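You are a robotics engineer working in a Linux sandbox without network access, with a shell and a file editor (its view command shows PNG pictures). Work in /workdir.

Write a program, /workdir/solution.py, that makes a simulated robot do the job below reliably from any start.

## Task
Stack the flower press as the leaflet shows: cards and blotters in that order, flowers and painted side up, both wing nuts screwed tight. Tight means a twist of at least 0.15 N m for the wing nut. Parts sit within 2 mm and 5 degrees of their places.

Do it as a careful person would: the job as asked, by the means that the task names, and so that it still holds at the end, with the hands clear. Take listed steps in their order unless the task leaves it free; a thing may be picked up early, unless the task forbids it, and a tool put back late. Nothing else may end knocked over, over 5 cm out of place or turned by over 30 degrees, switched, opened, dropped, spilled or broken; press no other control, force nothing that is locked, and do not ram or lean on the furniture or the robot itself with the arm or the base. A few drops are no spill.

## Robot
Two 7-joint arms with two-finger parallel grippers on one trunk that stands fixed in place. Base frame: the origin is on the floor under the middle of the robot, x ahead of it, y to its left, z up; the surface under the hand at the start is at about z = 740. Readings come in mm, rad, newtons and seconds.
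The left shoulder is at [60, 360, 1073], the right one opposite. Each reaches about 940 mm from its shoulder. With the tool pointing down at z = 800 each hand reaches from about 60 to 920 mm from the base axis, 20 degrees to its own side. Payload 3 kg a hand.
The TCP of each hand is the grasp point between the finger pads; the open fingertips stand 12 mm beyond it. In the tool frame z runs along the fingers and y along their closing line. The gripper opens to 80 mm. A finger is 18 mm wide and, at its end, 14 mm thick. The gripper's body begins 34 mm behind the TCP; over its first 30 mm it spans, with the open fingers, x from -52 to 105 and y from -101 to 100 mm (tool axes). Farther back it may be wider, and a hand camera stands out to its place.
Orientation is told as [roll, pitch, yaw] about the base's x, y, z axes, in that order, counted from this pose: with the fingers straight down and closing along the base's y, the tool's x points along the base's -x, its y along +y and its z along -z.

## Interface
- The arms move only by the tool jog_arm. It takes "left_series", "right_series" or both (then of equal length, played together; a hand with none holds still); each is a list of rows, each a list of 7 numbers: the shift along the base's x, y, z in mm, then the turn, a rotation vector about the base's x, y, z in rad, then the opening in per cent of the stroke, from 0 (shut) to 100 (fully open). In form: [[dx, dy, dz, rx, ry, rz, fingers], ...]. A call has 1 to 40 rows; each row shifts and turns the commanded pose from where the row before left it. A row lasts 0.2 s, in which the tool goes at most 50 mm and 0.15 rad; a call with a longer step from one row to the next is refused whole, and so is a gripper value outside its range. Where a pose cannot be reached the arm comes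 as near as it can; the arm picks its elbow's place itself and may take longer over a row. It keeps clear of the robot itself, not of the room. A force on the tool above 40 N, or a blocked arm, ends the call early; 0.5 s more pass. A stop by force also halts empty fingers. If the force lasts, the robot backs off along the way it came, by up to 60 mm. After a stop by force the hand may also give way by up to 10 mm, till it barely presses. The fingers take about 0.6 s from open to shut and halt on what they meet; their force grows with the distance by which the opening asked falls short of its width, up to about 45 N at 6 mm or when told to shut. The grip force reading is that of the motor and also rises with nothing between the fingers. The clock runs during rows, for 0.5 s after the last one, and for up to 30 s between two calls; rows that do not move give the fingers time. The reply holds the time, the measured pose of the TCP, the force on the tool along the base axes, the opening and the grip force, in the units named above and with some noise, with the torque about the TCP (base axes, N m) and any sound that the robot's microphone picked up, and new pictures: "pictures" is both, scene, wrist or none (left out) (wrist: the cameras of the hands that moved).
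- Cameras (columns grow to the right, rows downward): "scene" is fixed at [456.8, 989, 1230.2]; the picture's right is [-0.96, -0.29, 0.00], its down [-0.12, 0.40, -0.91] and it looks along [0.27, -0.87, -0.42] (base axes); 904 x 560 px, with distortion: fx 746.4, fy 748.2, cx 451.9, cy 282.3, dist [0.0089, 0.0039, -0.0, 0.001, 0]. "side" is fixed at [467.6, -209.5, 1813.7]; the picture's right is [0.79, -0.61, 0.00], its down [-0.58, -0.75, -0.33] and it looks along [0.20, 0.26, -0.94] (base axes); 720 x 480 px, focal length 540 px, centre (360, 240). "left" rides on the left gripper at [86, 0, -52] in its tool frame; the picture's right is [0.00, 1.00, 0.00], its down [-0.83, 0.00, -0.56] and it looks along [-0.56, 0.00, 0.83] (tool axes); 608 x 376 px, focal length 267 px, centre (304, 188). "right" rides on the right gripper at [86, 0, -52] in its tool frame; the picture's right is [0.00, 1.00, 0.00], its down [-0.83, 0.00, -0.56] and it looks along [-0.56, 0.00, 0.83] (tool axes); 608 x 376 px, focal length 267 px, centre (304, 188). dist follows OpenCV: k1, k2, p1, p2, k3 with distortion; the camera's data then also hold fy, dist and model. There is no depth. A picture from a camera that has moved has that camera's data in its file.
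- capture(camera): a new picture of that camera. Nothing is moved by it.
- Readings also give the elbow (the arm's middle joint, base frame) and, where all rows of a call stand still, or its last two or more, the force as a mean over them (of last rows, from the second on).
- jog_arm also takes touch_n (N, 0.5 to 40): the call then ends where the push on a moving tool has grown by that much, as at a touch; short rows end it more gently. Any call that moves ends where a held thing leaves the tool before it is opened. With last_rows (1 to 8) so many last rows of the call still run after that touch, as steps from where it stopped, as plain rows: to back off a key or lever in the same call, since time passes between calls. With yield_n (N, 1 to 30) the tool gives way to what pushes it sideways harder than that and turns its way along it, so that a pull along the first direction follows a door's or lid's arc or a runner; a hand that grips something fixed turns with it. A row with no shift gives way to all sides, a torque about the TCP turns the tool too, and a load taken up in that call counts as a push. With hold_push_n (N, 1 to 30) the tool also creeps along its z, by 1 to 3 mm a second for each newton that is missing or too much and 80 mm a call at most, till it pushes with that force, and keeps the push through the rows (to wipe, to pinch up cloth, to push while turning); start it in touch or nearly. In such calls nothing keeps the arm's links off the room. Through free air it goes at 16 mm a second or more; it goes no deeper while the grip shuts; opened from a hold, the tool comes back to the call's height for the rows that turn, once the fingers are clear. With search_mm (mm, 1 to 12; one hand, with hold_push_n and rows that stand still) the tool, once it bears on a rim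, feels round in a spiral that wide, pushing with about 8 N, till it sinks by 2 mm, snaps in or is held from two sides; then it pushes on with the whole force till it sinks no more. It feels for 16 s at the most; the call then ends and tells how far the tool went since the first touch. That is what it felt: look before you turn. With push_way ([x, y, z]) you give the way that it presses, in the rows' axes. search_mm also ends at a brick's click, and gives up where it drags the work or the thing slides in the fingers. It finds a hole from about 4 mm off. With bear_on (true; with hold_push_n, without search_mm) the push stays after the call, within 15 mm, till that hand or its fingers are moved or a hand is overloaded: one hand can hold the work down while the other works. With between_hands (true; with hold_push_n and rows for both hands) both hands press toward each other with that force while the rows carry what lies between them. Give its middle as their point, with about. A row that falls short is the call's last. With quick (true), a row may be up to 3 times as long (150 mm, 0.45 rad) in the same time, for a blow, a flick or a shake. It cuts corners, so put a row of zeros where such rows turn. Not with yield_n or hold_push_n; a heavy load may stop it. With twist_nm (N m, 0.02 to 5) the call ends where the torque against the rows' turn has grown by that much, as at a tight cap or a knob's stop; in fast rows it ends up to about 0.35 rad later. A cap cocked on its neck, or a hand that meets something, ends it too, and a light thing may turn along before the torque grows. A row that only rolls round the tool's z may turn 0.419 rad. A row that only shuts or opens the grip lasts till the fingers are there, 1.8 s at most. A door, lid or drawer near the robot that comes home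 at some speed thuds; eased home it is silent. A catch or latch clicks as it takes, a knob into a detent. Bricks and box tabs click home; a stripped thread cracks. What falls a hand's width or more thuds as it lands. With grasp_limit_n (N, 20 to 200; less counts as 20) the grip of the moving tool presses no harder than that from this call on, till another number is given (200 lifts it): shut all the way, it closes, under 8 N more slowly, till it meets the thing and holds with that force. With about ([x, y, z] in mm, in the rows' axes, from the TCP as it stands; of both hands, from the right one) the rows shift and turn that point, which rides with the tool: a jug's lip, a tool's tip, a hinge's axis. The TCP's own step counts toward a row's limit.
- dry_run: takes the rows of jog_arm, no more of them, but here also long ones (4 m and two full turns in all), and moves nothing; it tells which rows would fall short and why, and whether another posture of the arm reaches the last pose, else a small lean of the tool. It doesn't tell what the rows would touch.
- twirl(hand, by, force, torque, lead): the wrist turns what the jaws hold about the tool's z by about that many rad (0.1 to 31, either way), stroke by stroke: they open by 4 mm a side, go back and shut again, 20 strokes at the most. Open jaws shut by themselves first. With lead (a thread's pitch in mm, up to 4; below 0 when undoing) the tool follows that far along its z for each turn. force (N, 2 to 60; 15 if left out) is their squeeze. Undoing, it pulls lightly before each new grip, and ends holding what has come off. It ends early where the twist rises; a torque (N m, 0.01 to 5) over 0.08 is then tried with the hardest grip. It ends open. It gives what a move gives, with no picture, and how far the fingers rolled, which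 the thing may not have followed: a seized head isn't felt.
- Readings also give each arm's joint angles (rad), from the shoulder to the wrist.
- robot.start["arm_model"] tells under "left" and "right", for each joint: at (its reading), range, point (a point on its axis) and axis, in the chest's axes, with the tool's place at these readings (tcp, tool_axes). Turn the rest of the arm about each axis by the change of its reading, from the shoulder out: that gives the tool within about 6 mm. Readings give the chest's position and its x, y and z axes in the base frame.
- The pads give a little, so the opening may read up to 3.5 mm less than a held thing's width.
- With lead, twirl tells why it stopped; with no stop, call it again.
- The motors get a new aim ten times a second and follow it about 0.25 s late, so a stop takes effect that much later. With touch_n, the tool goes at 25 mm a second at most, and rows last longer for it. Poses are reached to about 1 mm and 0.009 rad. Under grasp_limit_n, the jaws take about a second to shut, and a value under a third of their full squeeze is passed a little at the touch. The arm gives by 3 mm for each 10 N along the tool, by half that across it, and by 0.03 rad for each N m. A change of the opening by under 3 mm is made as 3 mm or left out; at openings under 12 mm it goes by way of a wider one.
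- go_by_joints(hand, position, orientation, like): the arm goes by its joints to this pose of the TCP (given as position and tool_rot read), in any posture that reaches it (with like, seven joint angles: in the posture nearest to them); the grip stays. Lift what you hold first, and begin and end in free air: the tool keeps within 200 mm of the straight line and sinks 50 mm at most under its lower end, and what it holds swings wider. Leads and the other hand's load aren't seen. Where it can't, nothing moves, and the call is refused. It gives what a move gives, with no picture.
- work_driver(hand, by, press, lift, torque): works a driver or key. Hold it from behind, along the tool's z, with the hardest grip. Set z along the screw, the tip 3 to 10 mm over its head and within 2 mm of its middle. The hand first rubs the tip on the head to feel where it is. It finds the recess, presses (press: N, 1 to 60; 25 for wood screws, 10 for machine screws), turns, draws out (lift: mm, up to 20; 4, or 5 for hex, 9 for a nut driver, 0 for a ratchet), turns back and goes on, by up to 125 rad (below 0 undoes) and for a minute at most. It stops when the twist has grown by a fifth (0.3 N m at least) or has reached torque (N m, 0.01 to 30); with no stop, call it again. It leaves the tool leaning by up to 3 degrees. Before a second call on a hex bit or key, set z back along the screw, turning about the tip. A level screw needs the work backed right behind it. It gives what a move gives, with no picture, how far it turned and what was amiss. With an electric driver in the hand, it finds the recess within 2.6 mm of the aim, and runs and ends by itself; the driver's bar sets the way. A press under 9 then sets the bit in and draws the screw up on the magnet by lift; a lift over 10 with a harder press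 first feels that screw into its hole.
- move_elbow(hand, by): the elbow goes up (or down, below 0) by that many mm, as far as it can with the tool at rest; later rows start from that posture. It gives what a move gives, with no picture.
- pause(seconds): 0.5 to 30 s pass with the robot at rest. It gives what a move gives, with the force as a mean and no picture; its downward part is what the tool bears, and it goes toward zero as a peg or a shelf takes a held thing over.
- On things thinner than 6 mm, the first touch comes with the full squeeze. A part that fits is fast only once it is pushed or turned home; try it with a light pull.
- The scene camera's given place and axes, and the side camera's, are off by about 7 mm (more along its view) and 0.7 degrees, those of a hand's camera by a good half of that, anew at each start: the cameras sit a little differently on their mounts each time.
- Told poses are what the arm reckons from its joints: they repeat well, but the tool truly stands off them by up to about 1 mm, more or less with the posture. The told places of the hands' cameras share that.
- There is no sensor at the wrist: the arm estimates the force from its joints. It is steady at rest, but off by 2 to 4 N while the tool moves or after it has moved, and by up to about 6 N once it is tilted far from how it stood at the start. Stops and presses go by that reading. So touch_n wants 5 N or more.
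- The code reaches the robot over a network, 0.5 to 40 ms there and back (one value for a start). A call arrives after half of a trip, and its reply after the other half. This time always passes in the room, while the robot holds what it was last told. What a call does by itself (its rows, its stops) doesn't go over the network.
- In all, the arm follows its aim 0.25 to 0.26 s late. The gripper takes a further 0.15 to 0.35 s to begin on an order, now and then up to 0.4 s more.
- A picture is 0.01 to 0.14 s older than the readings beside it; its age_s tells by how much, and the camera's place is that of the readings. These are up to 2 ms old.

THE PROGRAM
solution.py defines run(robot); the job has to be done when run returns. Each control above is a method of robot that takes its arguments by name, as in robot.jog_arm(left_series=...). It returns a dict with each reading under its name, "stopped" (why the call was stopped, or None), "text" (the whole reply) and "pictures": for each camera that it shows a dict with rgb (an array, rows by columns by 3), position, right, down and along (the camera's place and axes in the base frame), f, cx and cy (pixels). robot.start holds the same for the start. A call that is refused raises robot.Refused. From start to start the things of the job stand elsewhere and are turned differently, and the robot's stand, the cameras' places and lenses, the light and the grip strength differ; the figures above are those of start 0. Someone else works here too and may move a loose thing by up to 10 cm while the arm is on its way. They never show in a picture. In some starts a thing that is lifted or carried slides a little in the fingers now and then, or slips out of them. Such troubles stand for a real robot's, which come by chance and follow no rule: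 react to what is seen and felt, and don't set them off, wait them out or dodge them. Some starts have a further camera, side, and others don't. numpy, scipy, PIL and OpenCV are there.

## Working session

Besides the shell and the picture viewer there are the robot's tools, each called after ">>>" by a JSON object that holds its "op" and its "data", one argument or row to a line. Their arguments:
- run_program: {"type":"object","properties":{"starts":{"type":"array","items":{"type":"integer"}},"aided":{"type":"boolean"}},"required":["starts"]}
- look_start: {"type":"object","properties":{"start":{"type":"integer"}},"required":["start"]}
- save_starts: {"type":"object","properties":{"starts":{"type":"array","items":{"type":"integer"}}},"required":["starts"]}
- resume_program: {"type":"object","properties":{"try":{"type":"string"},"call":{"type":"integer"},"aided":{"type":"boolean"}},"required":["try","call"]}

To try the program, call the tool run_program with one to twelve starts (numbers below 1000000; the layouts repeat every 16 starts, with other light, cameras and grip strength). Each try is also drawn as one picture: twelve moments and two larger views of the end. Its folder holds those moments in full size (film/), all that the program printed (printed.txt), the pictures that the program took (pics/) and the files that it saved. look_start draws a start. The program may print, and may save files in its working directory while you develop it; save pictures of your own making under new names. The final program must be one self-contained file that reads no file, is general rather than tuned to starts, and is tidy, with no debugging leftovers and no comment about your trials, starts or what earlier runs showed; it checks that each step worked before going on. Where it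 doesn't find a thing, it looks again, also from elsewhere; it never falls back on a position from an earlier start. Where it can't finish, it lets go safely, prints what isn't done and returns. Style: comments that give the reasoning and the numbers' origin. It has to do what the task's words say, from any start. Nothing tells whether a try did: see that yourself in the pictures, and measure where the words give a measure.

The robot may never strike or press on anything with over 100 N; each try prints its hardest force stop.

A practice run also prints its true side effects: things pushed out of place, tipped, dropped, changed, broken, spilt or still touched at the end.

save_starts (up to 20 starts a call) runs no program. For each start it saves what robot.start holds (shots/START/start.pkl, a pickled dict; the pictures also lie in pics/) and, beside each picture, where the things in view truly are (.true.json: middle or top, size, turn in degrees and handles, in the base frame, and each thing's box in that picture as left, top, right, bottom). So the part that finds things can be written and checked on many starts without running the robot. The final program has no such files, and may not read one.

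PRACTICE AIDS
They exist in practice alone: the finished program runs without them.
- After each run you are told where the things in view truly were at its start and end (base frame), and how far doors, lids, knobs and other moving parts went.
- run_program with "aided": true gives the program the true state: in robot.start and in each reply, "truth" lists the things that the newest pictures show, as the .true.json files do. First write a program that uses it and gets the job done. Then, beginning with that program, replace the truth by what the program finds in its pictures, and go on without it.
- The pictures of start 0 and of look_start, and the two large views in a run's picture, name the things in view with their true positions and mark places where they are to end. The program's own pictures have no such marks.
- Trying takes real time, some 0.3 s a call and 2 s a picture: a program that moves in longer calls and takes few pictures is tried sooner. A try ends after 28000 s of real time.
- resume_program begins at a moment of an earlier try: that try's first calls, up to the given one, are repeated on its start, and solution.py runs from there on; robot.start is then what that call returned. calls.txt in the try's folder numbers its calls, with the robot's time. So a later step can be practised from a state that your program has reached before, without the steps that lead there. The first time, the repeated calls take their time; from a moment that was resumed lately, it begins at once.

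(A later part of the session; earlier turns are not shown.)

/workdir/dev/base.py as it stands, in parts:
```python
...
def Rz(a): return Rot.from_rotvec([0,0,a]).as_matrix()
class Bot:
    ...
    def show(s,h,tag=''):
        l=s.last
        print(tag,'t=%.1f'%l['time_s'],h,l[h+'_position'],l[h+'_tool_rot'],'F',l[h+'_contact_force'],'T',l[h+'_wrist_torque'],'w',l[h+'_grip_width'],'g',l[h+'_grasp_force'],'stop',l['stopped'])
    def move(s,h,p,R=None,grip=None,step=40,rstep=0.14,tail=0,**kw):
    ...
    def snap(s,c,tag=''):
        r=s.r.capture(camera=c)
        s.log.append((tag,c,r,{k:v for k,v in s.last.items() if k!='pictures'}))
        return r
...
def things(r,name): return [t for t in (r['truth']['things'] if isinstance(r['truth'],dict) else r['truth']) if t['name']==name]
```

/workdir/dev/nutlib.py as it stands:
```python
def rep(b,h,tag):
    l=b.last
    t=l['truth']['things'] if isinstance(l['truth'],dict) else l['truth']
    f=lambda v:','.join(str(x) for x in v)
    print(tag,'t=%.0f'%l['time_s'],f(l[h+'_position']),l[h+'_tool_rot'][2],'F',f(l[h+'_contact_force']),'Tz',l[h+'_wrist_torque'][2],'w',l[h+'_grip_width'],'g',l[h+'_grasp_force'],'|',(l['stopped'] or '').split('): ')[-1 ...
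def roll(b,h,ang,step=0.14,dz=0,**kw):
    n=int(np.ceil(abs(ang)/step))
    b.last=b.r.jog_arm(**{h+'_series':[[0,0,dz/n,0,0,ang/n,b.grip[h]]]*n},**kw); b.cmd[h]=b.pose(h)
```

>>> {"op": "resume_program", "data": {
  "try": "runs/006_start1",
  "call": 131,
  "aided": true
}}

```text
start 1: the program ran to its end; ended at 211 s after 14 calls; force stops 0; side effects: fp nut1 is still touched; picture: runs/010_start1/film.png
truly, at the start (base frame, mm): press base middle [572.0, 36.0, 768.0], turned 58.0 degrees; press card middle [511.0, 277.0, 756.0], turned -97.0 degrees; pansy blotter middle [659.0, -284.0, 755.0], turned -91.0 degrees; press card middle [597.0, 269.0, 756.0], turned -96.0 degrees; fern blotter middle [487.0, -276.0, 755.0], turned -92.0 degrees; press card middle [682.0, 260.0, 756.0], turned -95.0 degrees; daisy blotter middle [573.0, -280.0, 755.0], turned -94.0 degrees; press card middle [768.0, 252.0, 756.0], turned -94.0 degrees; top board middle [745.0, -288.0, 759.0], turned -93.0 degrees; wing nut middle [659.0, -126.0, 750.0], turned 10.0 degrees; wing nut middle [734.0, -1.0, 750.0], turned -102.0 degrees; drying rest middle [616.0, -282.0, 747.0], turned -93.0 degrees; drying rest middle [640.0, 265.0, 747.0], turned -96.0 degrees
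truly, at the end (base frame, mm): press base middle [558.0, -19.0, 768.0], turned 90.0 degrees; press card middle [557.0, -19.0, 754.0], turned -90.0 degrees; pansy blotter middle [557.0, -18.0, 757.0], turned -90.0 degrees; press card middle [558.0, -19.0, 761.0], turned -90.0 degrees; fern blotter middle [559.0, -19.0, 764.0], turned -90.0 degrees; press card middle [558.0, -18.0, 767.0], turned -91.0 degrees; daisy blotter middle [563.0, -244.0, 755.0], turned -94.0 degrees; press card middle [557.0, -20.0, 771.0], turned -90.0 degrees; top board middle [558.0, -19.0, 778.0], turned -90.0 degrees; wing nut middle [659.0, -126.0, 750.0], turned 10.0 degrees; wing nut middle [558.0, 63.0, 802.0], turned -40.0 degrees; drying rest middle [616.0, -282.0, 747.0], turned -93.0 degrees; drying rest middle [640.0, 265.0, 747.0], turned -96.0 degrees; leaflet middle [946.0, 13.0, 873.0], turned -97.0 degrees
touch t=191 559.9,62.8,809.7 -1.575 F -0.6,1.5,0.6 Tz 0.17 w 11.2 g 29.3 | the force on the tool changed by as much as was as base 560,-20,768 y90 t0  nut 560,62,803 y-91 t0 
push t=193 559.9,62.8,809.6 -1.575 F -2.1,2.6,5.2 Tz 0.17 w 11.2 g 29.3 |  base 560,-20,768 y90 t0  nut 560,62,803 y-91 t0 
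on t=195 560.4,62.3,809.3 -3.138 F 0.6,1.9,4.6 Tz 0.06 w 11.2 g 28.9 |  base 560,-20,768 y90 t0  nut 560,62,802 y180 t0 
on0 t=204 558.6,62.2,807.1 3.133 F -1.2,1.3,-0.6 Tz -0.1 w 11.5 g 27.9 |  base 558,-20,769 y90 t0  nut 558,62,802 y0 t0 
on1 t=211 560.0,61.5,808.9 -0.698 F -1.0,0.6,-0.4 Tz -0.06 w 11.2 g 28.2 | the torque grew by the amount asked; the commanded base 558,-19,768 y90 t0  nut 558,63,802 y-40 t0
```

```bash
cd /workdir; head -6 runs/010_start1/printed.txt; tail -12 runs/010_start1/calls.txt
```

```text
touch t=191 559.9,62.8,809.7 -1.575 F -0.6,1.5,0.6 Tz 0.17 w 11.2 g 29.3 | the force on the tool changed by as much as was as base 560,-20,768 y90 t0  nut 560,62,803 y-91 t0 
push t=193 559.9,62.8,809.6 -1.575 F -2.1,2.6,5.2 Tz 0.17 w 11.2 g 29.3 |  base 560,-20,768 y90 t0  nut 560,62,803 y-91 t0 
on t=195 560.4,62.3,809.3 -3.138 F 0.6,1.9,4.6 Tz 0.06 w 11.2 g 28.9 |  base 560,-20,768 y90 t0  nut 560,62,802 y180 t0 
on0 t=204 558.6,62.2,807.1 3.133 F -1.2,1.3,-0.6 Tz -0.1 w 11.5 g 27.9 |  base 558,-20,769 y90 t0  nut 558,62,802 y0 t0 
on1 t=211 560.0,61.5,808.9 -0.698 F -1.0,0.6,-0.4 Tz -0.06 w 11.2 g 28.2 | the torque grew by the amount asked; the commanded base 558,-19,768 y90 t0  nut 558,63,802 y-40 t0 
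134 192.9 s jog_arm
135 195.0 s jog_arm
136 196.8 s jog_arm
137 198.2 s jog_arm
138 199.5 s jog_arm
139 201.3 s jog_arm
140 204.0 s jog_arm
141 205.5 s jog_arm
142 206.8 s jog_arm
143 208.2 s jog_arm
144 209.9 s jog_arm
145 211.3 s jog_arm
```

```bash
cd /workdir; cat > dev/e4.py <<'E'
def run(robot):
    b=Bot(robot); b.grip={'left':0.,'right':85.}; h='left'
    b.move(h,b.cmd[h][0],grip=60,tail=1)
    p=np.array([560,62,809.])
    b.move(h,p+[0,0,40]); b.move(h,p+[0,0,40],Rz(-1.57),rstep=.14); b.move(h,p+[0,0,40],Rz(0),rstep=.14)
    for st,tw in((0.1,0.12),(0.1,0.2),(0.03,0.12),(0.03,0.2)):
        out=[]
        for k in range(6):
            roll(b,h,-0.5,step=st,twist_nm=tw); out.append((b.last['left_tool_rot'][2],b.last['left_wrist_torque'][2],bool(b.last['stopped'])))
        print(st,tw,out,b.last['left_joint angles'],b.last['left_position'])
        b.move(h,p+[0,0,40],Rz(-1.57),rstep=.3);b.move(h,p+[0,0,40],Rz(0),rstep=.3); print(b.last['left_joint angles'],b.last['left_position'])
    print([robot.pause(seconds=0.5)['left_wrist_torque'][2] for k in range(8)])
    b.move(h,p,step=10,tail=1)
    b.last=robot.twirl(hand=h,by=6.3,lead=1.0,force=20,torque=0.2); rep(b,h,'twirl'); print(b.last['left_joint angles'])
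    b.last=robot.twirl(hand=h,by=6.3,lead=1.0,force=20,torque=0.2); rep(b,h,'twirl'); print(b.last['left_joint angles'])
E
cat dev/base.py dev/nutlib.py dev/e4.py > solution.py
```

```text
(no output)
```

>>> {"op": "resume_program", "data": {
  "try": "runs/010_start1",
  "call": 135,
  "aided": true
}}

```text
start 1: the program ran to its end; ended at 349 s after 47 calls; force stops 0; side effects: none; picture: runs/011_start1/film.png
truly, at the start (base frame, mm): press base middle [572.0, 36.0, 768.0], turned 58.0 degrees; press card middle [511.0, 277.0, 756.0], turned -97.0 degrees; pansy blotter middle [659.0, -284.0, 755.0], turned -91.0 degrees; press card middle [597.0, 269.0, 756.0], turned -96.0 degrees; fern blotter middle [487.0, -276.0, 755.0], turned -92.0 degrees; press card middle [682.0, 260.0, 756.0], turned -95.0 degrees; daisy blotter middle [573.0, -280.0, 755.0], turned -94.0 degrees; press card middle [768.0, 252.0, 756.0], turned -94.0 degrees; top board middle [745.0, -288.0, 759.0], turned -93.0 degrees; wing nut middle [659.0, -126.0, 750.0], turned 10.0 degrees; wing nut middle [734.0, -1.0, 750.0], turned -102.0 degrees; drying rest middle [616.0, -282.0, 747.0], turned -93.0 degrees; drying rest middle [640.0, 265.0, 747.0], turned -96.0 degrees
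truly, at the end (base frame, mm): press base middle [559.0, -21.0, 768.0], turned 90.0 degrees; press card middle [558.0, -21.0, 754.0], turned -90.0 degrees; pansy blotter middle [558.0, -20.0, 757.0], turned -90.0 degrees; press card middle [559.0, -21.0, 761.0], turned -90.0 degrees; fern blotter middle [559.0, -21.0, 764.0], turned -90.0 degrees; press card middle [558.0, -20.0, 767.0], turned -90.0 degrees; daisy blotter middle [563.0, -244.0, 755.0], turned -94.0 degrees; press card middle [558.0, -21.0, 771.0], turned -90.0 degrees; top board middle [559.0, -21.0, 778.0], turned -90.0 degrees; wing nut middle [659.0, -126.0, 750.0], turned 10.0 degrees; wing nut middle [559.0, 61.0, 801.0], turned -8.0 degrees; drying rest middle [616.0, -282.0, 747.0], turned -93.0 degrees; drying rest middle [640.0, 265.0, 747.0], turned -96.0 degrees; leaflet middle [946.0, 13.0, 873.0], turned -97.0 degrees
0.1 0.12 [(-0.506, -0.05, False), (-1.004, -0.04, False), (-1.506, -0.13, False), (-1.576, 0.0, True), (-2.078, -0.03, False), (-2.576, -0.09, False)] [0.323, 0.447, 0.211, 2.101, -0.152, 0.611, -1.939] [559.7, 62.5, 847.5]
[0.782, 0.447, -0.243, 2.098, 0.187, 0.62, 0.414] [560.1, 62.1, 849.4]
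0.1 0.2 [(-0.499, 0.09, False), (-1.002, 0.04, False), (-1.504, -0.11, False), (-2.0, -0.08, False), (-2.499, 0.1, False), (-3.0, -0.04, False)] [0.262, 0.452, 0.274, 2.1, -0.211, 0.616, -2.318] [559.5, 61.9, 848.5]
[0.785, 0.449, -0.246, 2.098, 0.185, 0.616, 0.415] [560.4, 62.3, 849.1]
0.03 0.12 [(-0.098, 0.06, True), (-0.602, 0.0, False), (-1.101, 0.03, False), (-1.606, 0.14, False), (-2.108, 0.05, False), (-2.606, 0.02, False)] [0.305, 0.445, 0.229, 2.101, -0.176, 0.611, -1.948] [560.6, 62.4, 849.2]
[0.773, 0.445, -0.232, 2.101, 0.175, 0.611, 0.424] [559.0, 61.3, 849.2]
0.03 0.2 [(-0.501, 0.07, False), (-1.004, -0.08, False), (-1.491, 0.17, True), (-1.991, 0.11, False), (-2.494, -0.03, False), (-2.992, 0.12, False)] [0.218, 0.457, 0.318, 2.098, -0.239, 0.62, -2.29] [559.2, 61.6, 849.0]
[0.756, 0.445, -0.215, 2.1, 0.157, 0.609, 0.433] [559.8, 61.3, 848.8]
[0.04, 0.03, 0.03, 0.03, 0.03, 0.03, 0.04, 0.03]
twirl t=314 559.3,61.6,807.7 3.115 F 1.9,1.1,-2.0 Tz 0.05 w 20.2 g 0.0 |  base 559,-21,768 y90 t0  nut 559,61,802 y-24 t0  fingers rolled: 6.301 strokes: 3
[0.019, 0.6, 0.506, 2.07, -0.52, 0.592, -2.278]
twirl t=349 559.2,61.2,806.0 3.093 F 1.1,1.2,-0.4 Tz 0.08 w 38.5 g 0.1 |  base 559,-21,768 y90 t0  nut 559,61,801 y-8 t0  fingers rolled: 6.301 strokes: 3
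[-0.052, 0.632, 0.576, 2.061, -0.592, 0.613, -2.257]
```

```bash
cd /workdir; cat > dev/e4.py <<'E'
def run(robot):
    b=Bot(robot); b.grip={'left':0.,'right':85.}; h='left'
    b.move(h,b.cmd[h][0],grip=60,tail=1)
    p=np.array([559.8,62,809.])
    b.move(h,p,Rz(-1.57),rstep=.3); b.move(h,p,Rz(0),rstep=.3)
    Z=[0.]*6
    for k in range(24):
        rows=[Z+[0]]+[[0,0,-.5/16,0,0,-np.pi/16,0]]*16+[Z+[0]]*2+[Z+[60]]+[[0,0,0,0,0,np.pi/10,60]]*10+[Z+[60]]
        b.last=robot.jog_arm(left_series=rows,grasp_limit_n=30,twist_nm=0.5); rep(b,h,'on%d'%k)
        if b.last['stopped'] or abs(things(b.last,'press base')[0]['yaw']-90)>8: break
E
cat dev/base.py dev/nutlib.py dev/e4.py > solution.py
```

```text
(no output)
```

>>> {"op": "resume_program", "data": {
  "try": "runs/010_start1",
  "call": 135,
  "aided": true
}}

```text
start 1: the program ran to its end; ended at 299 s after 15 calls; force stops 0; side effects: none; picture: runs/012_start1/film.png
truly, at the start (base frame, mm): press base middle [572.0, 36.0, 768.0], turned 58.0 degrees; press card middle [511.0, 277.0, 756.0], turned -97.0 degrees; pansy blotter middle [659.0, -284.0, 755.0], turned -91.0 degrees; press card middle [597.0, 269.0, 756.0], turned -96.0 degrees; fern blotter middle [487.0, -276.0, 755.0], turned -92.0 degrees; press card middle [682.0, 260.0, 756.0], turned -95.0 degrees; daisy blotter middle [573.0, -280.0, 755.0], turned -94.0 degrees; press card middle [768.0, 252.0, 756.0], turned -94.0 degrees; top board middle [745.0, -288.0, 759.0], turned -93.0 degrees; wing nut middle [659.0, -126.0, 750.0], turned 10.0 degrees; wing nut middle [734.0, -1.0, 750.0], turned -102.0 degrees; drying rest middle [616.0, -282.0, 747.0], turned -93.0 degrees; drying rest middle [640.0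, 265.0, 747.0], turned -96.0 degrees
truly, at the end (base frame, mm): press base middle [481.0, 42.0, 767.0], turned 15.0 degrees; press card middle [480.0, 42.0, 753.0], turned -166.0 degrees; pansy blotter middle [482.0, 42.0, 756.0], turned -165.0 degrees; press card middle [481.0, 41.0, 760.0], turned -165.0 degrees; fern blotter middle [481.0, 41.0, 763.0], turned -165.0 degrees; press card middle [481.0, 42.0, 766.0], turned -166.0 degrees; daisy blotter middle [563.0, -244.0, 755.0], turned -94.0 degrees; press card middle [480.0, 42.0, 770.0], turned -165.0 degrees; top board middle [480.0, 41.0, 777.0], turned -165.0 degrees; wing nut middle [659.0, -126.0, 750.0], turned 10.0 degrees; wing nut middle [560.0, 62.0, 797.0], turned -158.0 degrees; drying rest middle [616.0, -282.0, 747.0], turned -93.0 degrees; drying rest middle [640.0, 265.0, 747.0], turned -96.0 degrees; leaflet middle [946.0, 13.0, 873.0], turned -97.0 degrees
on0 t=209 559.4,62.1,806.8 -0.005 F -0.1,0.6,-0.9 Tz -0.09 w 47.5 g 0.0 |  base 558,-20,768 y90 t0  nut 558,62,802 y0 t0 
on1 t=217 559.5,62.0,807.5 -0.004 F -0.9,1.2,-1.2 Tz -0.02 w 47.5 g 0.0 |  base 559,-19,768 y89 t0  nut 560,63,801 y-179 t0 
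on2 t=225 559.7,62.8,807.0 -0.002 F -0.5,1.4,-0.7 Tz -0.03 w 47.5 g 0.1 |  base 558,-19,768 y90 t0  nut 559,63,801 y1 t0 
on3 t=233 559.1,62.2,808.1 0.0 F 0.3,0.0,-2.3 Tz -0.09 w 48.2 g 0.1 |  base 558,-19,768 y89 t0  nut 559,63,800 y-179 t0 
on4 t=242 558.8,62.6,807.6 -0.003 F -1.2,0.8,-0.3 Tz 0.0 w 48.2 g 0.1 |  base 557,-20,768 y89 t0  nut 558,62,800 y1 t0 
on5 t=250 558.9,62.4,807.2 -0.003 F -1.6,0.4,-0.9 Tz 0.03 w 48.2 g 0.0 |  base 558,-20,768 y89 t0  nut 559,62,799 y-180 t0 
on6 t=258 559.0,62.4,807.5 -0.002 F 0.5,0.6,-1.3 Tz 0.01 w 48.2 g 0.1 |  base 557,-20,768 y89 t0  nut 559,62,799 y1 t0 
on7 t=266 559.1,62.3,807.3 -0.007 F 0.0,0.4,-0.3 Tz 0.09 w 48.2 g 0.1 |  base 557,-19,768 y88 t0  nut 559,63,798 y-180 t0 
on8 t=274 559.5,62.6,807.6 -0.007 F -0.2,0.3,-0.4 Tz -0.02 w 48.2 g 0.0 |  base 556,-19,768 y88 t0  nut 559,63,798 y1 t0 
on9 t=283 559.2,62.3,807.7 -0.002 F 0.9,1.2,-0.8 Tz 0.0 w 48.2 g 0.1 |  base 556,-19,768 y88 t0  nut 560,63,797 y-179 t0 
on10 t=291 559.2,62.4,807.2 -0.002 F -0.4,0.5,-2.4 Tz 0.05 w 48.2 g 0.1 |  base 555,-20,768 y88 t0  nut 559,62,797 y1 t0 
on11 t=299 559.0,62.6,807.3 -0.004 F 0.1,0.2,-2.1 Tz 0.03 w 47.5 g 0.0 |   nut 560,62,797 y-158 t1
```

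```bash
cd /workdir; head -6 runs/012_start1/printed.txt; tail -3 runs/012_start1/calls.txt
```

```text
on0 t=209 559.4,62.1,806.8 -0.005 F -0.1,0.6,-0.9 Tz -0.09 w 47.5 g 0.0 |  base 558,-20,768 y90 t0  nut 558,62,802 y0 t0 
on1 t=217 559.5,62.0,807.5 -0.004 F -0.9,1.2,-1.2 Tz -0.02 w 47.5 g 0.0 |  base 559,-19,768 y89 t0  nut 560,63,801 y-179 t0 
on2 t=225 559.7,62.8,807.0 -0.002 F -0.5,1.4,-0.7 Tz -0.03 w 47.5 g 0.1 |  base 558,-19,768 y90 t0  nut 559,63,801 y1 t0 
on3 t=233 559.1,62.2,808.1 0.0 F 0.3,0.0,-2.3 Tz -0.09 w 48.2 g 0.1 |  base 558,-19,768 y89 t0  nut 559,63,800 y-179 t0 
on4 t=242 558.8,62.6,807.6 -0.003 F -1.2,0.8,-0.3 Tz 0.0 w 48.2 g 0.1 |  base 557,-20,768 y89 t0  nut 558,62,800 y1 t0 
on5 t=250 558.9,62.4,807.2 -0.003 F -1.6,0.4,-0.9 Tz 0.03 w 48.2 g 0.0 |  base 558,-20,768 y89 t0  nut 559,62,799 y-180 t0 
148 282.7 s jog_arm
149 291.0 s jog_arm
150 299.4 s jog_arm
```

```bash
cd /workdir; cat > dev/e4.py <<'E'
def run(robot):
    import time
    b=Bot(robot); b.grip={'left':60.,'right':100.}; h='left'
    b.move(h,b.cmd[h][0],grip=0,grasp_limit_n=200,tail=1); rep(b,h,'shut')
    roll(b,h,-0.9,step=.1,hold_push_n=15); rep(b,h,'A')
    for k in range(10):
        roll(b,h,-0.12,step=.04,hold_push_n=20); rep(b,h,'A')
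        base=things(b.last,'press base')[0]
        if abs(base['yaw']-88)>4: break
    b.move(h,b.cmd[h][0],grip=60,tail=1); rep(b,h,'open')
    y=np.radians(base['yaw']); u=np.array([np.cos(y),np.sin(y),0]); p=np.array(base['centre'])-75*u; p[2]=779
    R=Rz(y)@Rot.from_rotvec([0,-0.45,0]).as_matrix(); up=R@[0,0,1.]; print(up)
    b.move('right',p+60*up,R); b.show('right'); b.move('right',p,step=10); b.move('right',p,grip=0,grasp_limit_n=200,tail=1); b.show('right')
    b.move(h,b.cmd[h][0],grip=0,tail=1); rep(b,h,'shut')
    for k in range(14):
        roll(b,h,-0.1,step=.035); rep(b,h,'B'); print('      right',b.last['right_contact_force'],b.last['right_wrist_torque'])
        if b.last['stopped']: break
    b.snap('scene')
E
cat dev/base.py dev/nutlib.py dev/e4.py > solution.py
```

```text
(no output)
```

>>> {"op": "resume_program", "data": {
  "try": "runs/012_start1",
  "call": 149,
  "aided": true
}}

```text
start 1: the program ran to its end; ended at 330 s after 31 calls; force stops 0; side effects: fp lid is still touched; fp nut1 is still touched; picture: runs/013_start1/film.png
truly, at the start (base frame, mm): press base middle [572.0, 36.0, 768.0], turned 58.0 degrees; press card middle [511.0, 277.0, 756.0], turned -97.0 degrees; pansy blotter middle [659.0, -284.0, 755.0], turned -91.0 degrees; press card middle [597.0, 269.0, 756.0], turned -96.0 degrees; fern blotter middle [487.0, -276.0, 755.0], turned -92.0 degrees; press card middle [682.0, 260.0, 756.0], turned -95.0 degrees; daisy blotter middle [573.0, -280.0, 755.0], turned -94.0 degrees; press card middle [768.0, 252.0, 756.0], turned -94.0 degrees; top board middle [745.0, -288.0, 759.0], turned -93.0 degrees; wing nut middle [659.0, -126.0, 750.0], turned 10.0 degrees; wing nut middle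 [734.0, -1.0, 750.0], turned -102.0 degrees; drying rest middle [616.0, -282.0, 747.0], turned -93.0 degrees; drying rest middle [640.0, 265.0, 747.0], turned -96.0 degrees
truly, at the end (base frame, mm): press base middle [545.0, -18.0, 768.0], turned 90.0 degrees; press card middle [545.0, -18.0, 754.0], turned -90.0 degrees; pansy blotter middle [545.0, -17.0, 757.0], turned -89.0 degrees; press card middle [545.0, -18.0, 761.0], turned -89.0 degrees; fern blotter middle [546.0, -18.0, 764.0], turned -89.0 degrees; press card middle [545.0, -17.0, 768.0], turned -89.0 degrees; daisy blotter middle [563.0, -244.0, 755.0], turned -94.0 degrees; press card middle [545.0, -17.0, 772.0], turned -89.0 degrees; top board middle [546.0, -19.0, 779.0], turned -90.0 degrees; wing nut middle [659.0, -126.0, 750.0], turned 10.0 degrees; wing nut middle [545.0, 64.0, 797.0], turned -90.0 degrees; drying rest middle [616.0, -282.0, 747.0], turned -93.0 degrees; drying rest middle [640.0, 265.0, 747.0], turned -96.0 degrees; leaflet middle [946.0, 13.0, 873.0], turned -97.0 degrees
94.9, 779.8] [-0.003, -0.45, 1.501] F [2.1, -0.3, -1.7] T [0.42, 0.1, 0.0] w 55.8 g 33.6 stop None
shut t=315 560.1,61.1,803.0 -2.078 F 1.3,1.4,-0.3 Tz 0.24 w 10.8 g 34.0 |  base 554,-20,768 y86 t0  nut 560,62,797 y-95 t0 
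B t=316 560.5,61.1,803.0 -2.167 F -5.4,1.7,19.5 Tz 0.91 w 12.2 g 34.2 |  base 554,-20,768 y85 t0  nut 561,62,797 y-96 t0 
      right [-1.6, -0.4, -1.8] [0.4, 0.12, -0.02]
B t=317 560.7,60.9,802.6 -2.269 F -3.3,1.0,17.8 Tz 1.17 w 14.4 g 34.6 |  base 554,-20,768 y85 t0  nut 561,62,797 y-96 t0 
      right [-2.8, 0.5, -1.9] [0.43, 0.06, -0.12]
B t=318 561.0,61.0,802.3 -2.36 F -2.9,0.4,16.9 Tz 1.3 w 16.9 g 34.1 |  base 554,-20,768 y85 t0  nut 561,62,797 y-96 t0 
      right [-3.8, -0.5, -0.6] [0.43, 0.09, -0.19]
B t=319 561.2,61.4,801.8 -2.445 F 0.8,-0.9,13.9 Tz 1.67 w 19.8 g 34.0 |  base 554,-20,768 y85 t0  nut 561,62,797 y-96 t0 
      right [-4.5, 0.2, -0.5] [0.4, 0.08, -0.28]
B t=320 561.7,61.7,801.6 -2.534 F 1.3,-1.3,12.7 Tz 2.15 w 22.7 g 33.7 |  base 554,-19,768 y84 t0  nut 562,62,797 y-97 t0 
      right [-6.4, 0.9, -0.4] [0.41, 0.02, -0.48]
B t=322 563.3,62.4,801.1 -2.612 F 2.3,0.1,12.3 Tz 2.73 w 25.6 g 33.2 |  base 554,-19,768 y84 t0  nut 563,62,797 y-97 t0 
      right [-8.3, 1.5, 0.2] [0.36, -0.09, -0.86]
B t=323 563.9,65.1,798.4 -2.773 F 10.2,6.2,6.1 Tz 1.07 w 23.8 g 34.1 |  base 553,-22,768 y85 t0  nut 560,60,797 y-95 t0 
      right [-5.6, -1.8, -2.1] [0.43, -0.07, -0.18]
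B t=324 564.2,65.3,798.2 -2.871 F 10.0,6.8,6.5 Tz 0.75 w 23.8 g 34.5 |  base 552,-22,768 y86 t0  nut 559,60,797 y-95 t0 
      right [-6.1, -2.7, -1.4] [0.43, -0.07, -0.08]
B t=325 564.8,65.0,798.2 -2.978 F 9.5,5.9,6.6 Tz 0.52 w 24.1 g 34.0 |  base 552,-22,768 y86 t0  nut 558,60,797 y-95 t0 
      right [-6.3, -3.1, -0.9] [0.44, -0.06, -0.01]
B t=326 564.7,64.3,798.3 -3.081 F 8.7,6.3,6.2 Tz 0.42 w 24.1 g 34.1 |  base 551,-22,768 y87 t0  nut 556,59,797 y-94 t0 
      right [-6.6, -3.3, -1.3] [0.43, -0.09, 0.23]
B t=327 564.7,63.5,798.1 3.101 F 8.1,2.0,5.5 Tz 0.38 w 23.8 g 33.8 |  base 550,-22,768 y87 t0  nut 554,60,797 y-94 t0 
      right [-6.4, -3.5, -0.5] [0.42, -0.06, 0.53]
B t=328 563.2,61.1,797.9 2.986 F 11.2,-2.1,3.5 Tz 0.07 w 13.7 g 33.9 |  base 548,-19,769 y88 t0  nut 551,63,797 y-92 t0 
      right [-5.8, -1.3, 1.0] [0.44, 0.02, 0.88]
B t=330 562.6,62.4,796.2 2.883 F 1.0,-0.6,-2.1 Tz 0.03 w 0.0 g 23.6 | the held thing left the tool; the commanded pose i base 545,-18,768 y90 t0  nut 545,64,797 y-90 t0 
      right [1.8, -1.7, -2.1] [0.33, 0.23, 0.03]
```

```bash
cd /workdir; head -22 runs/013_start1/printed.txt
```

```text
shut t=293 559.4,62.3,807.0 -0.004 F -0.6,1.3,-2.1 Tz 0.07 w 11.2 g 33.9 |  base 555,-20,768 y88 t0  nut 559,62,797 y1 t0 
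A t=295 559.7,60.9,805.0 -0.902 F -5.6,1.4,16.4 Tz 0.05 w 10.4 g 33.9 |  base 555,-20,768 y88 t0  nut 559,62,797 y-32 t0 
A t=296 559.7,60.8,804.8 -1.026 F -5.9,0.8,17.3 Tz 0.02 w 10.8 g 33.8 |  base 556,-20,768 y88 t0  nut 559,62,797 y-39 t0 
A t=297 559.7,60.7,804.7 -1.143 F -6.2,2.0,21.0 Tz 0.07 w 10.8 g 34.5 |  base 556,-20,768 y88 t0  nut 559,62,797 y-46 t0 
A t=298 559.6,60.6,804.6 -1.265 F -5.3,2.6,19.9 Tz 0.01 w 10.8 g 34.2 |  base 556,-20,768 y88 t0  nut 559,62,797 y-53 t0 
A t=300 559.5,60.6,804.5 -1.386 F -5.6,2.3,19.3 Tz 0.11 w 10.8 g 34.2 |  base 556,-20,768 y88 t0  nut 559,62,797 y-59 t0 
A t=301 559.6,60.5,804.3 -1.503 F -5.6,3.7,22.6 Tz -0.06 w 10.8 g 33.7 |  base 556,-20,768 y88 t0  nut 559,62,797 y-66 t0 
A t=302 559.5,60.5,804.2 -1.623 F -3.8,1.2,18.3 Tz 0.07 w 10.8 g 34.2 |  base 556,-20,768 y87 t0  nut 559,62,797 y-73 t0 
A t=303 559.4,60.6,804.1 -1.742 F -4.8,0.8,19.6 Tz 0.22 w 10.8 g 33.9 |  base 556,-20,768 y87 t0  nut 560,62,797 y-79 t0 
A t=304 559.4,60.6,803.9 -1.857 F -6.3,2.5,19.2 Tz 0.24 w 10.8 g 33.6 |  base 556,-20,768 y87 t0  nut 560,62,797 y-85 t0 
A t=305 559.3,60.6,803.8 -1.979 F -5.7,2.4,20.4 Tz 0.16 w 10.8 g 34.0 |  base 556,-20,768 y87 t0  nut 560,62,797 y-92 t0 
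A t=306 559.6,61.1,802.9 -2.089 F -7.7,3.5,21.8 Tz 0.5 w 11.2 g 34.0 |  base 555,-20,768 y86 t0  nut 560,62,797 y-94 t0 
open t=308 559.9,61.2,802.9 -2.086 F -0.3,-0.5,0.0 Tz -0.01 w 47.9 g 0.2 |  base 553,-20,768 y85 t0  nut 560,62,797 y-96 t0 
[-0.03034166 -0.43390598  0.9004471 ]
 t=309.6 right [547.4, -120.9, 833.4] [-0.002, -0.443, 1.497] F [0.5, -0.1, -1.3] T [0.16, -0.07, -0.02] w 79.6 g 0.1 stop None
 t=313.3 right [550.3, -94.9, 779.8] [-0.003, -0.45, 1.501] F [2.1, -0.3, -1.7] T [0.42, 0.1, 0.0] w 55.8 g 33.6 stop None
shut t=315 560.1,61.1,803.0 -2.078 F 1.3,1.4,-0.3 Tz 0.24 w 10.8 g 34.0 |  base 554,-20,768 y86 t0  nut 560,62,797 y-95 t0 
B t=316 560.5,61.1,803.0 -2.167 F -5.4,1.7,19.5 Tz 0.91 w 12.2 g 34.2 |  base 554,-20,768 y85 t0  nut 561,62,797 y-96 t0 
      right [-1.6, -0.4, -1.8] [0.4, 0.12, -0.02]
B t=317 560.7,60.9,802.6 -2.269 F -3.3,1.0,17.8 Tz 1.17 w 14.4 g 34.6 |  base 554,-20,768 y85 t0  nut 561,62,797 y-96 t0 
      right [-2.8, 0.5, -1.9] [0.43, 0.06, -0.12]
B t=318 561.0,61.0,802.3 -2.36 F -2.9,0.4,16.9 Tz 1.3 w 16.9 g 34.1 |  base 554,-20,768 y85 t0  nut 561,62,797 y-96 t0 
```

```bash
cd /workdir; python3 - <<'E'
import cv2,numpy as np,pickle
rows=[]
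for s in (0,1,6,8):
    L=pickle.load(open(f'runs/008_start{s}/log.pkl','rb'))
    B=[l[2]['pictures']['left']['rgb'][:,:,::-1] for l in L if l[0]=='base']; N=[l[2]['pictures']['left']['rgb'][:,:,::-1] for l in L if l[0]=='nut']
    cr=[B[1][0:70,269:339],B[1][276:376,254:354],B[2][0:70,269:339],B[4][170:280,249:359],N[0][0:100,254:354],N[2][170:280,249:359]]
    rows.append(np.hstack([cv2.resize(c,(250,250),interpolation=cv2.INTER_CUBIC) for c in cr]))
cv2.imwrite('/tmp/a.png',np.vstack(rows))
E
```

```text
(no output)
```

View /tmp/a.png

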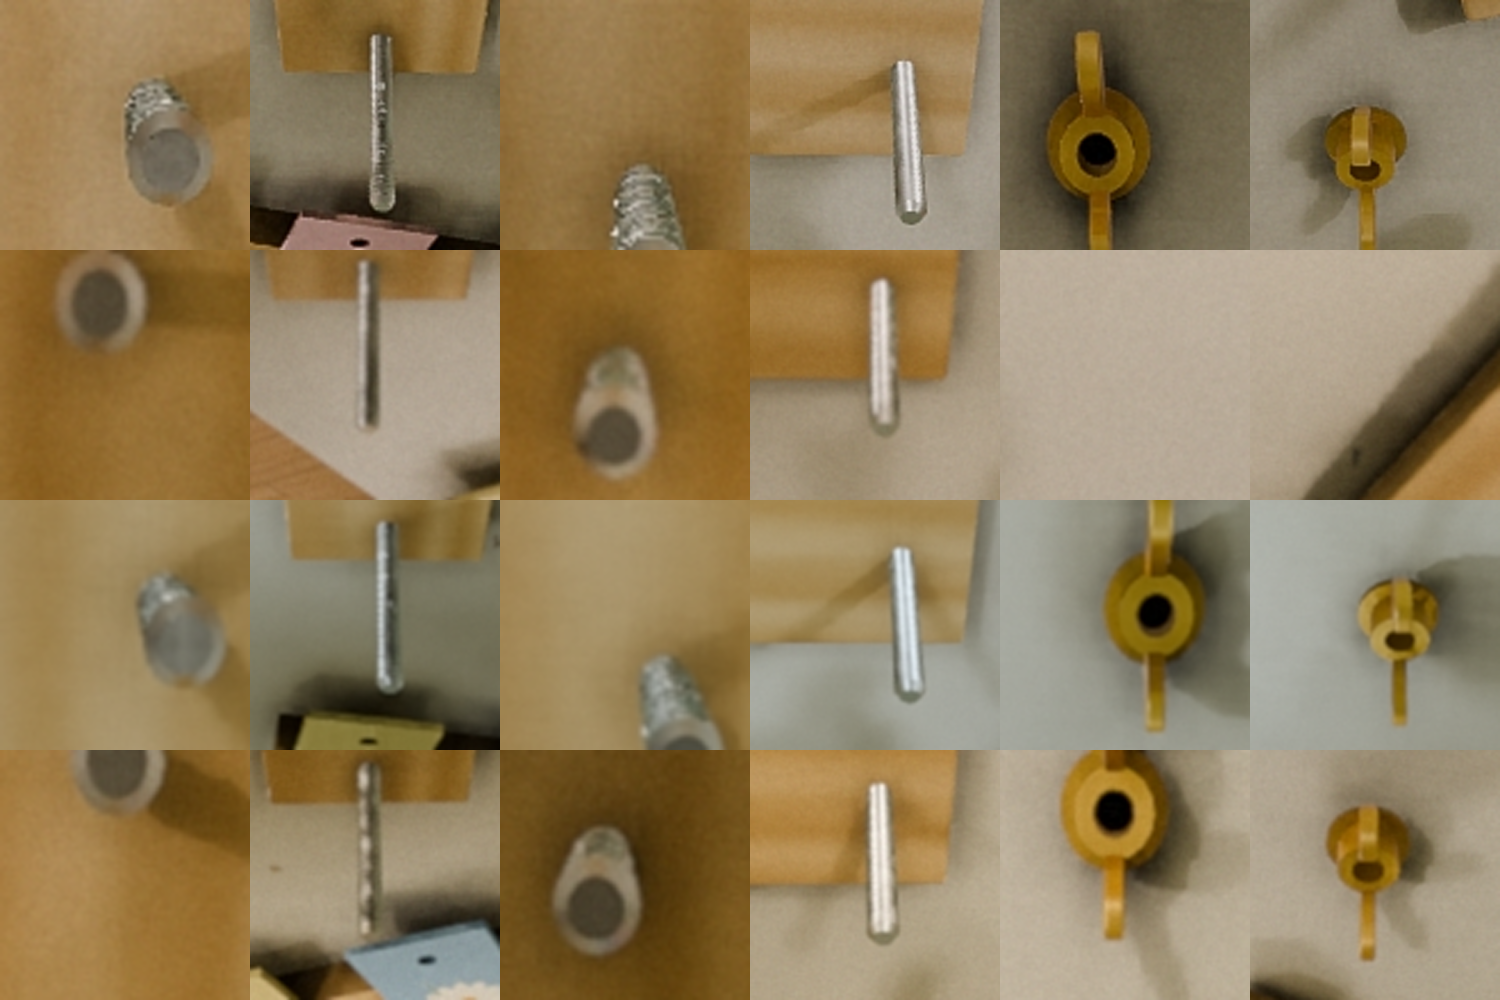

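```bash
cd /workdir; cat > dev/col.py <<'E'
import pickle,json,glob,numpy as np,cv2,os
from collections import defaultdict
np.set_printoptions(precision=2,suppress=True,linewidth=160)
S=defaultdict(list)
for s in os.listdir('shots'):
    d=pickle.load(open(f'shots/{s}/start.pkl','rb'))
    for cam in('left','right'):
        p=d['pictures'][cam]; T=json.load(open(f'shots/{s}/pics/000_{cam}.true.json'))['things']; A=np.array([p['right'],p['down'],p['along']])
        im=cv2.blur(p['rgb'].astype(np.float32),(3,3))
        def get(P):
            q=(np.array(P)-p['position'])@A.T; uv=(q[:,:2]/q[:,2:]*p['f']+[304,188]).astype(int)
            ok=(uv[:,0]>=0)&(uv[:,0]<608)&(uv[:,1]>=0)&(uv[:,1]<250); uv=uv[ok]; return im[uv[:,1],uv[:,0]]
        g=np.mgrid[560:850:10,-400:600:10].reshape(2,-1).T; c=get(np.c_[g,np.full(len(g),740)])
        lc=np.log(c+4); ch=np.c_[lc[:,0]-lc[:,1],lc[:,1]-lc[:,2]]
        m=np.median(ch,0)
        for r in(.3,.15,.08,.05): k=np.linalg.norm(ch-m,axis=1)<r; m=np.median(ch[k],0)
        w=np.median(c[k],0); S['table'].append([*m,np.log(w[1]/255)])
        for t in T:
            y=np.radians(t['yaw']); u=np.array([np.cos(y),np.sin(y),0]); v=np.array([-u[1],u[0],0]); c0=np.array([*t['centre'][:2],t['foot_top_z'][1] if 'base' not in t['name'] else 752])
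            if t['name'] in('drying rest','leaflet'): continue
            if 'nut' in t['name']:
                c=get([c0+[a,b,-12] for a in range(-12,13,2) for b in range(-12,13,2)])
                if len(c)<150: continue
                c=c[np.argsort(c[:,2]/c[:,1])[:25]]
            else: c=get([c0+a*u+b*v for a in(-70,-66,66,70,-88,88) for b in(-16,-12,12,16)])
            if len(c)<8: continue
            l=np.log(np.median(c,0)+4)-np.log(w+4); S[t['name']].append([l[0]-l[1],l[1]-l[2],l[1]])
for k,v in S.items(): v=np.array(v); print(k.ljust(14),len(v),'med',np.median(v,0),'min',v.min(0),'p5',np.percentile(v,5,0),'p95',np.percentile(v,95,0),'max',v.max(0))
E
python3 dev/col.py
```

```text
table          72 med [ 0.05  0.13 -0.44] min [-0.01  0.06 -0.64] p5 [ 0.01  0.1  -0.6 ] p95 [ 0.1   0.17 -0.27] max [ 0.13  0.22 -0.24]
press base     64 med [ 0.2   0.45 -0.22] min [ 0.15  0.28 -0.49] p5 [ 0.16  0.33 -0.35] p95 [ 0.23  0.64 -0.12] max [ 0.24  0.82 -0.08]
pansy blotter  61 med [ 0.14 -0.07 -0.07] min [ 0.1  -0.1  -0.34] p5 [ 0.11 -0.1  -0.21] p95 [ 0.17 -0.03 -0.01] max [0.22 0.03 0.03]
press card     125 med [ 0.25  0.41 -0.31] min [ 0.2   0.29 -0.51] p5 [ 0.21  0.31 -0.44] p95 [ 0.28  0.54 -0.23] max [ 0.3   0.59 -0.18]
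daisy blotter  67 med [-0.18 -0.17 -0.08] min [-0.24 -0.22 -0.38] p5 [-0.2  -0.2  -0.17] p95 [-0.15 -0.14  0.03] max [-0.1  -0.11  0.04]
top board      41 med [-0.38  0.43 -0.58] min [-0.44  0.38 -0.93] p5 [-0.43  0.38 -0.79] p95 [-0.34  0.52 -0.46] max [-0.25  0.53 -0.38]
wing nut       99 med [ 0.28  1.86 -0.58] min [ 0.2   0.69 -0.93] p5 [ 0.24  0.91 -0.72] p95 [ 0.33  2.39 -0.45] max [ 0.4   2.55 -0.35]
fern blotter   60 med [0.05 0.22 0.03] min [ 0.02  0.1  -0.18] p5 [ 0.02  0.12 -0.15] p95 [0.09 0.52 0.14] max [0.1  0.65 0.16]
```

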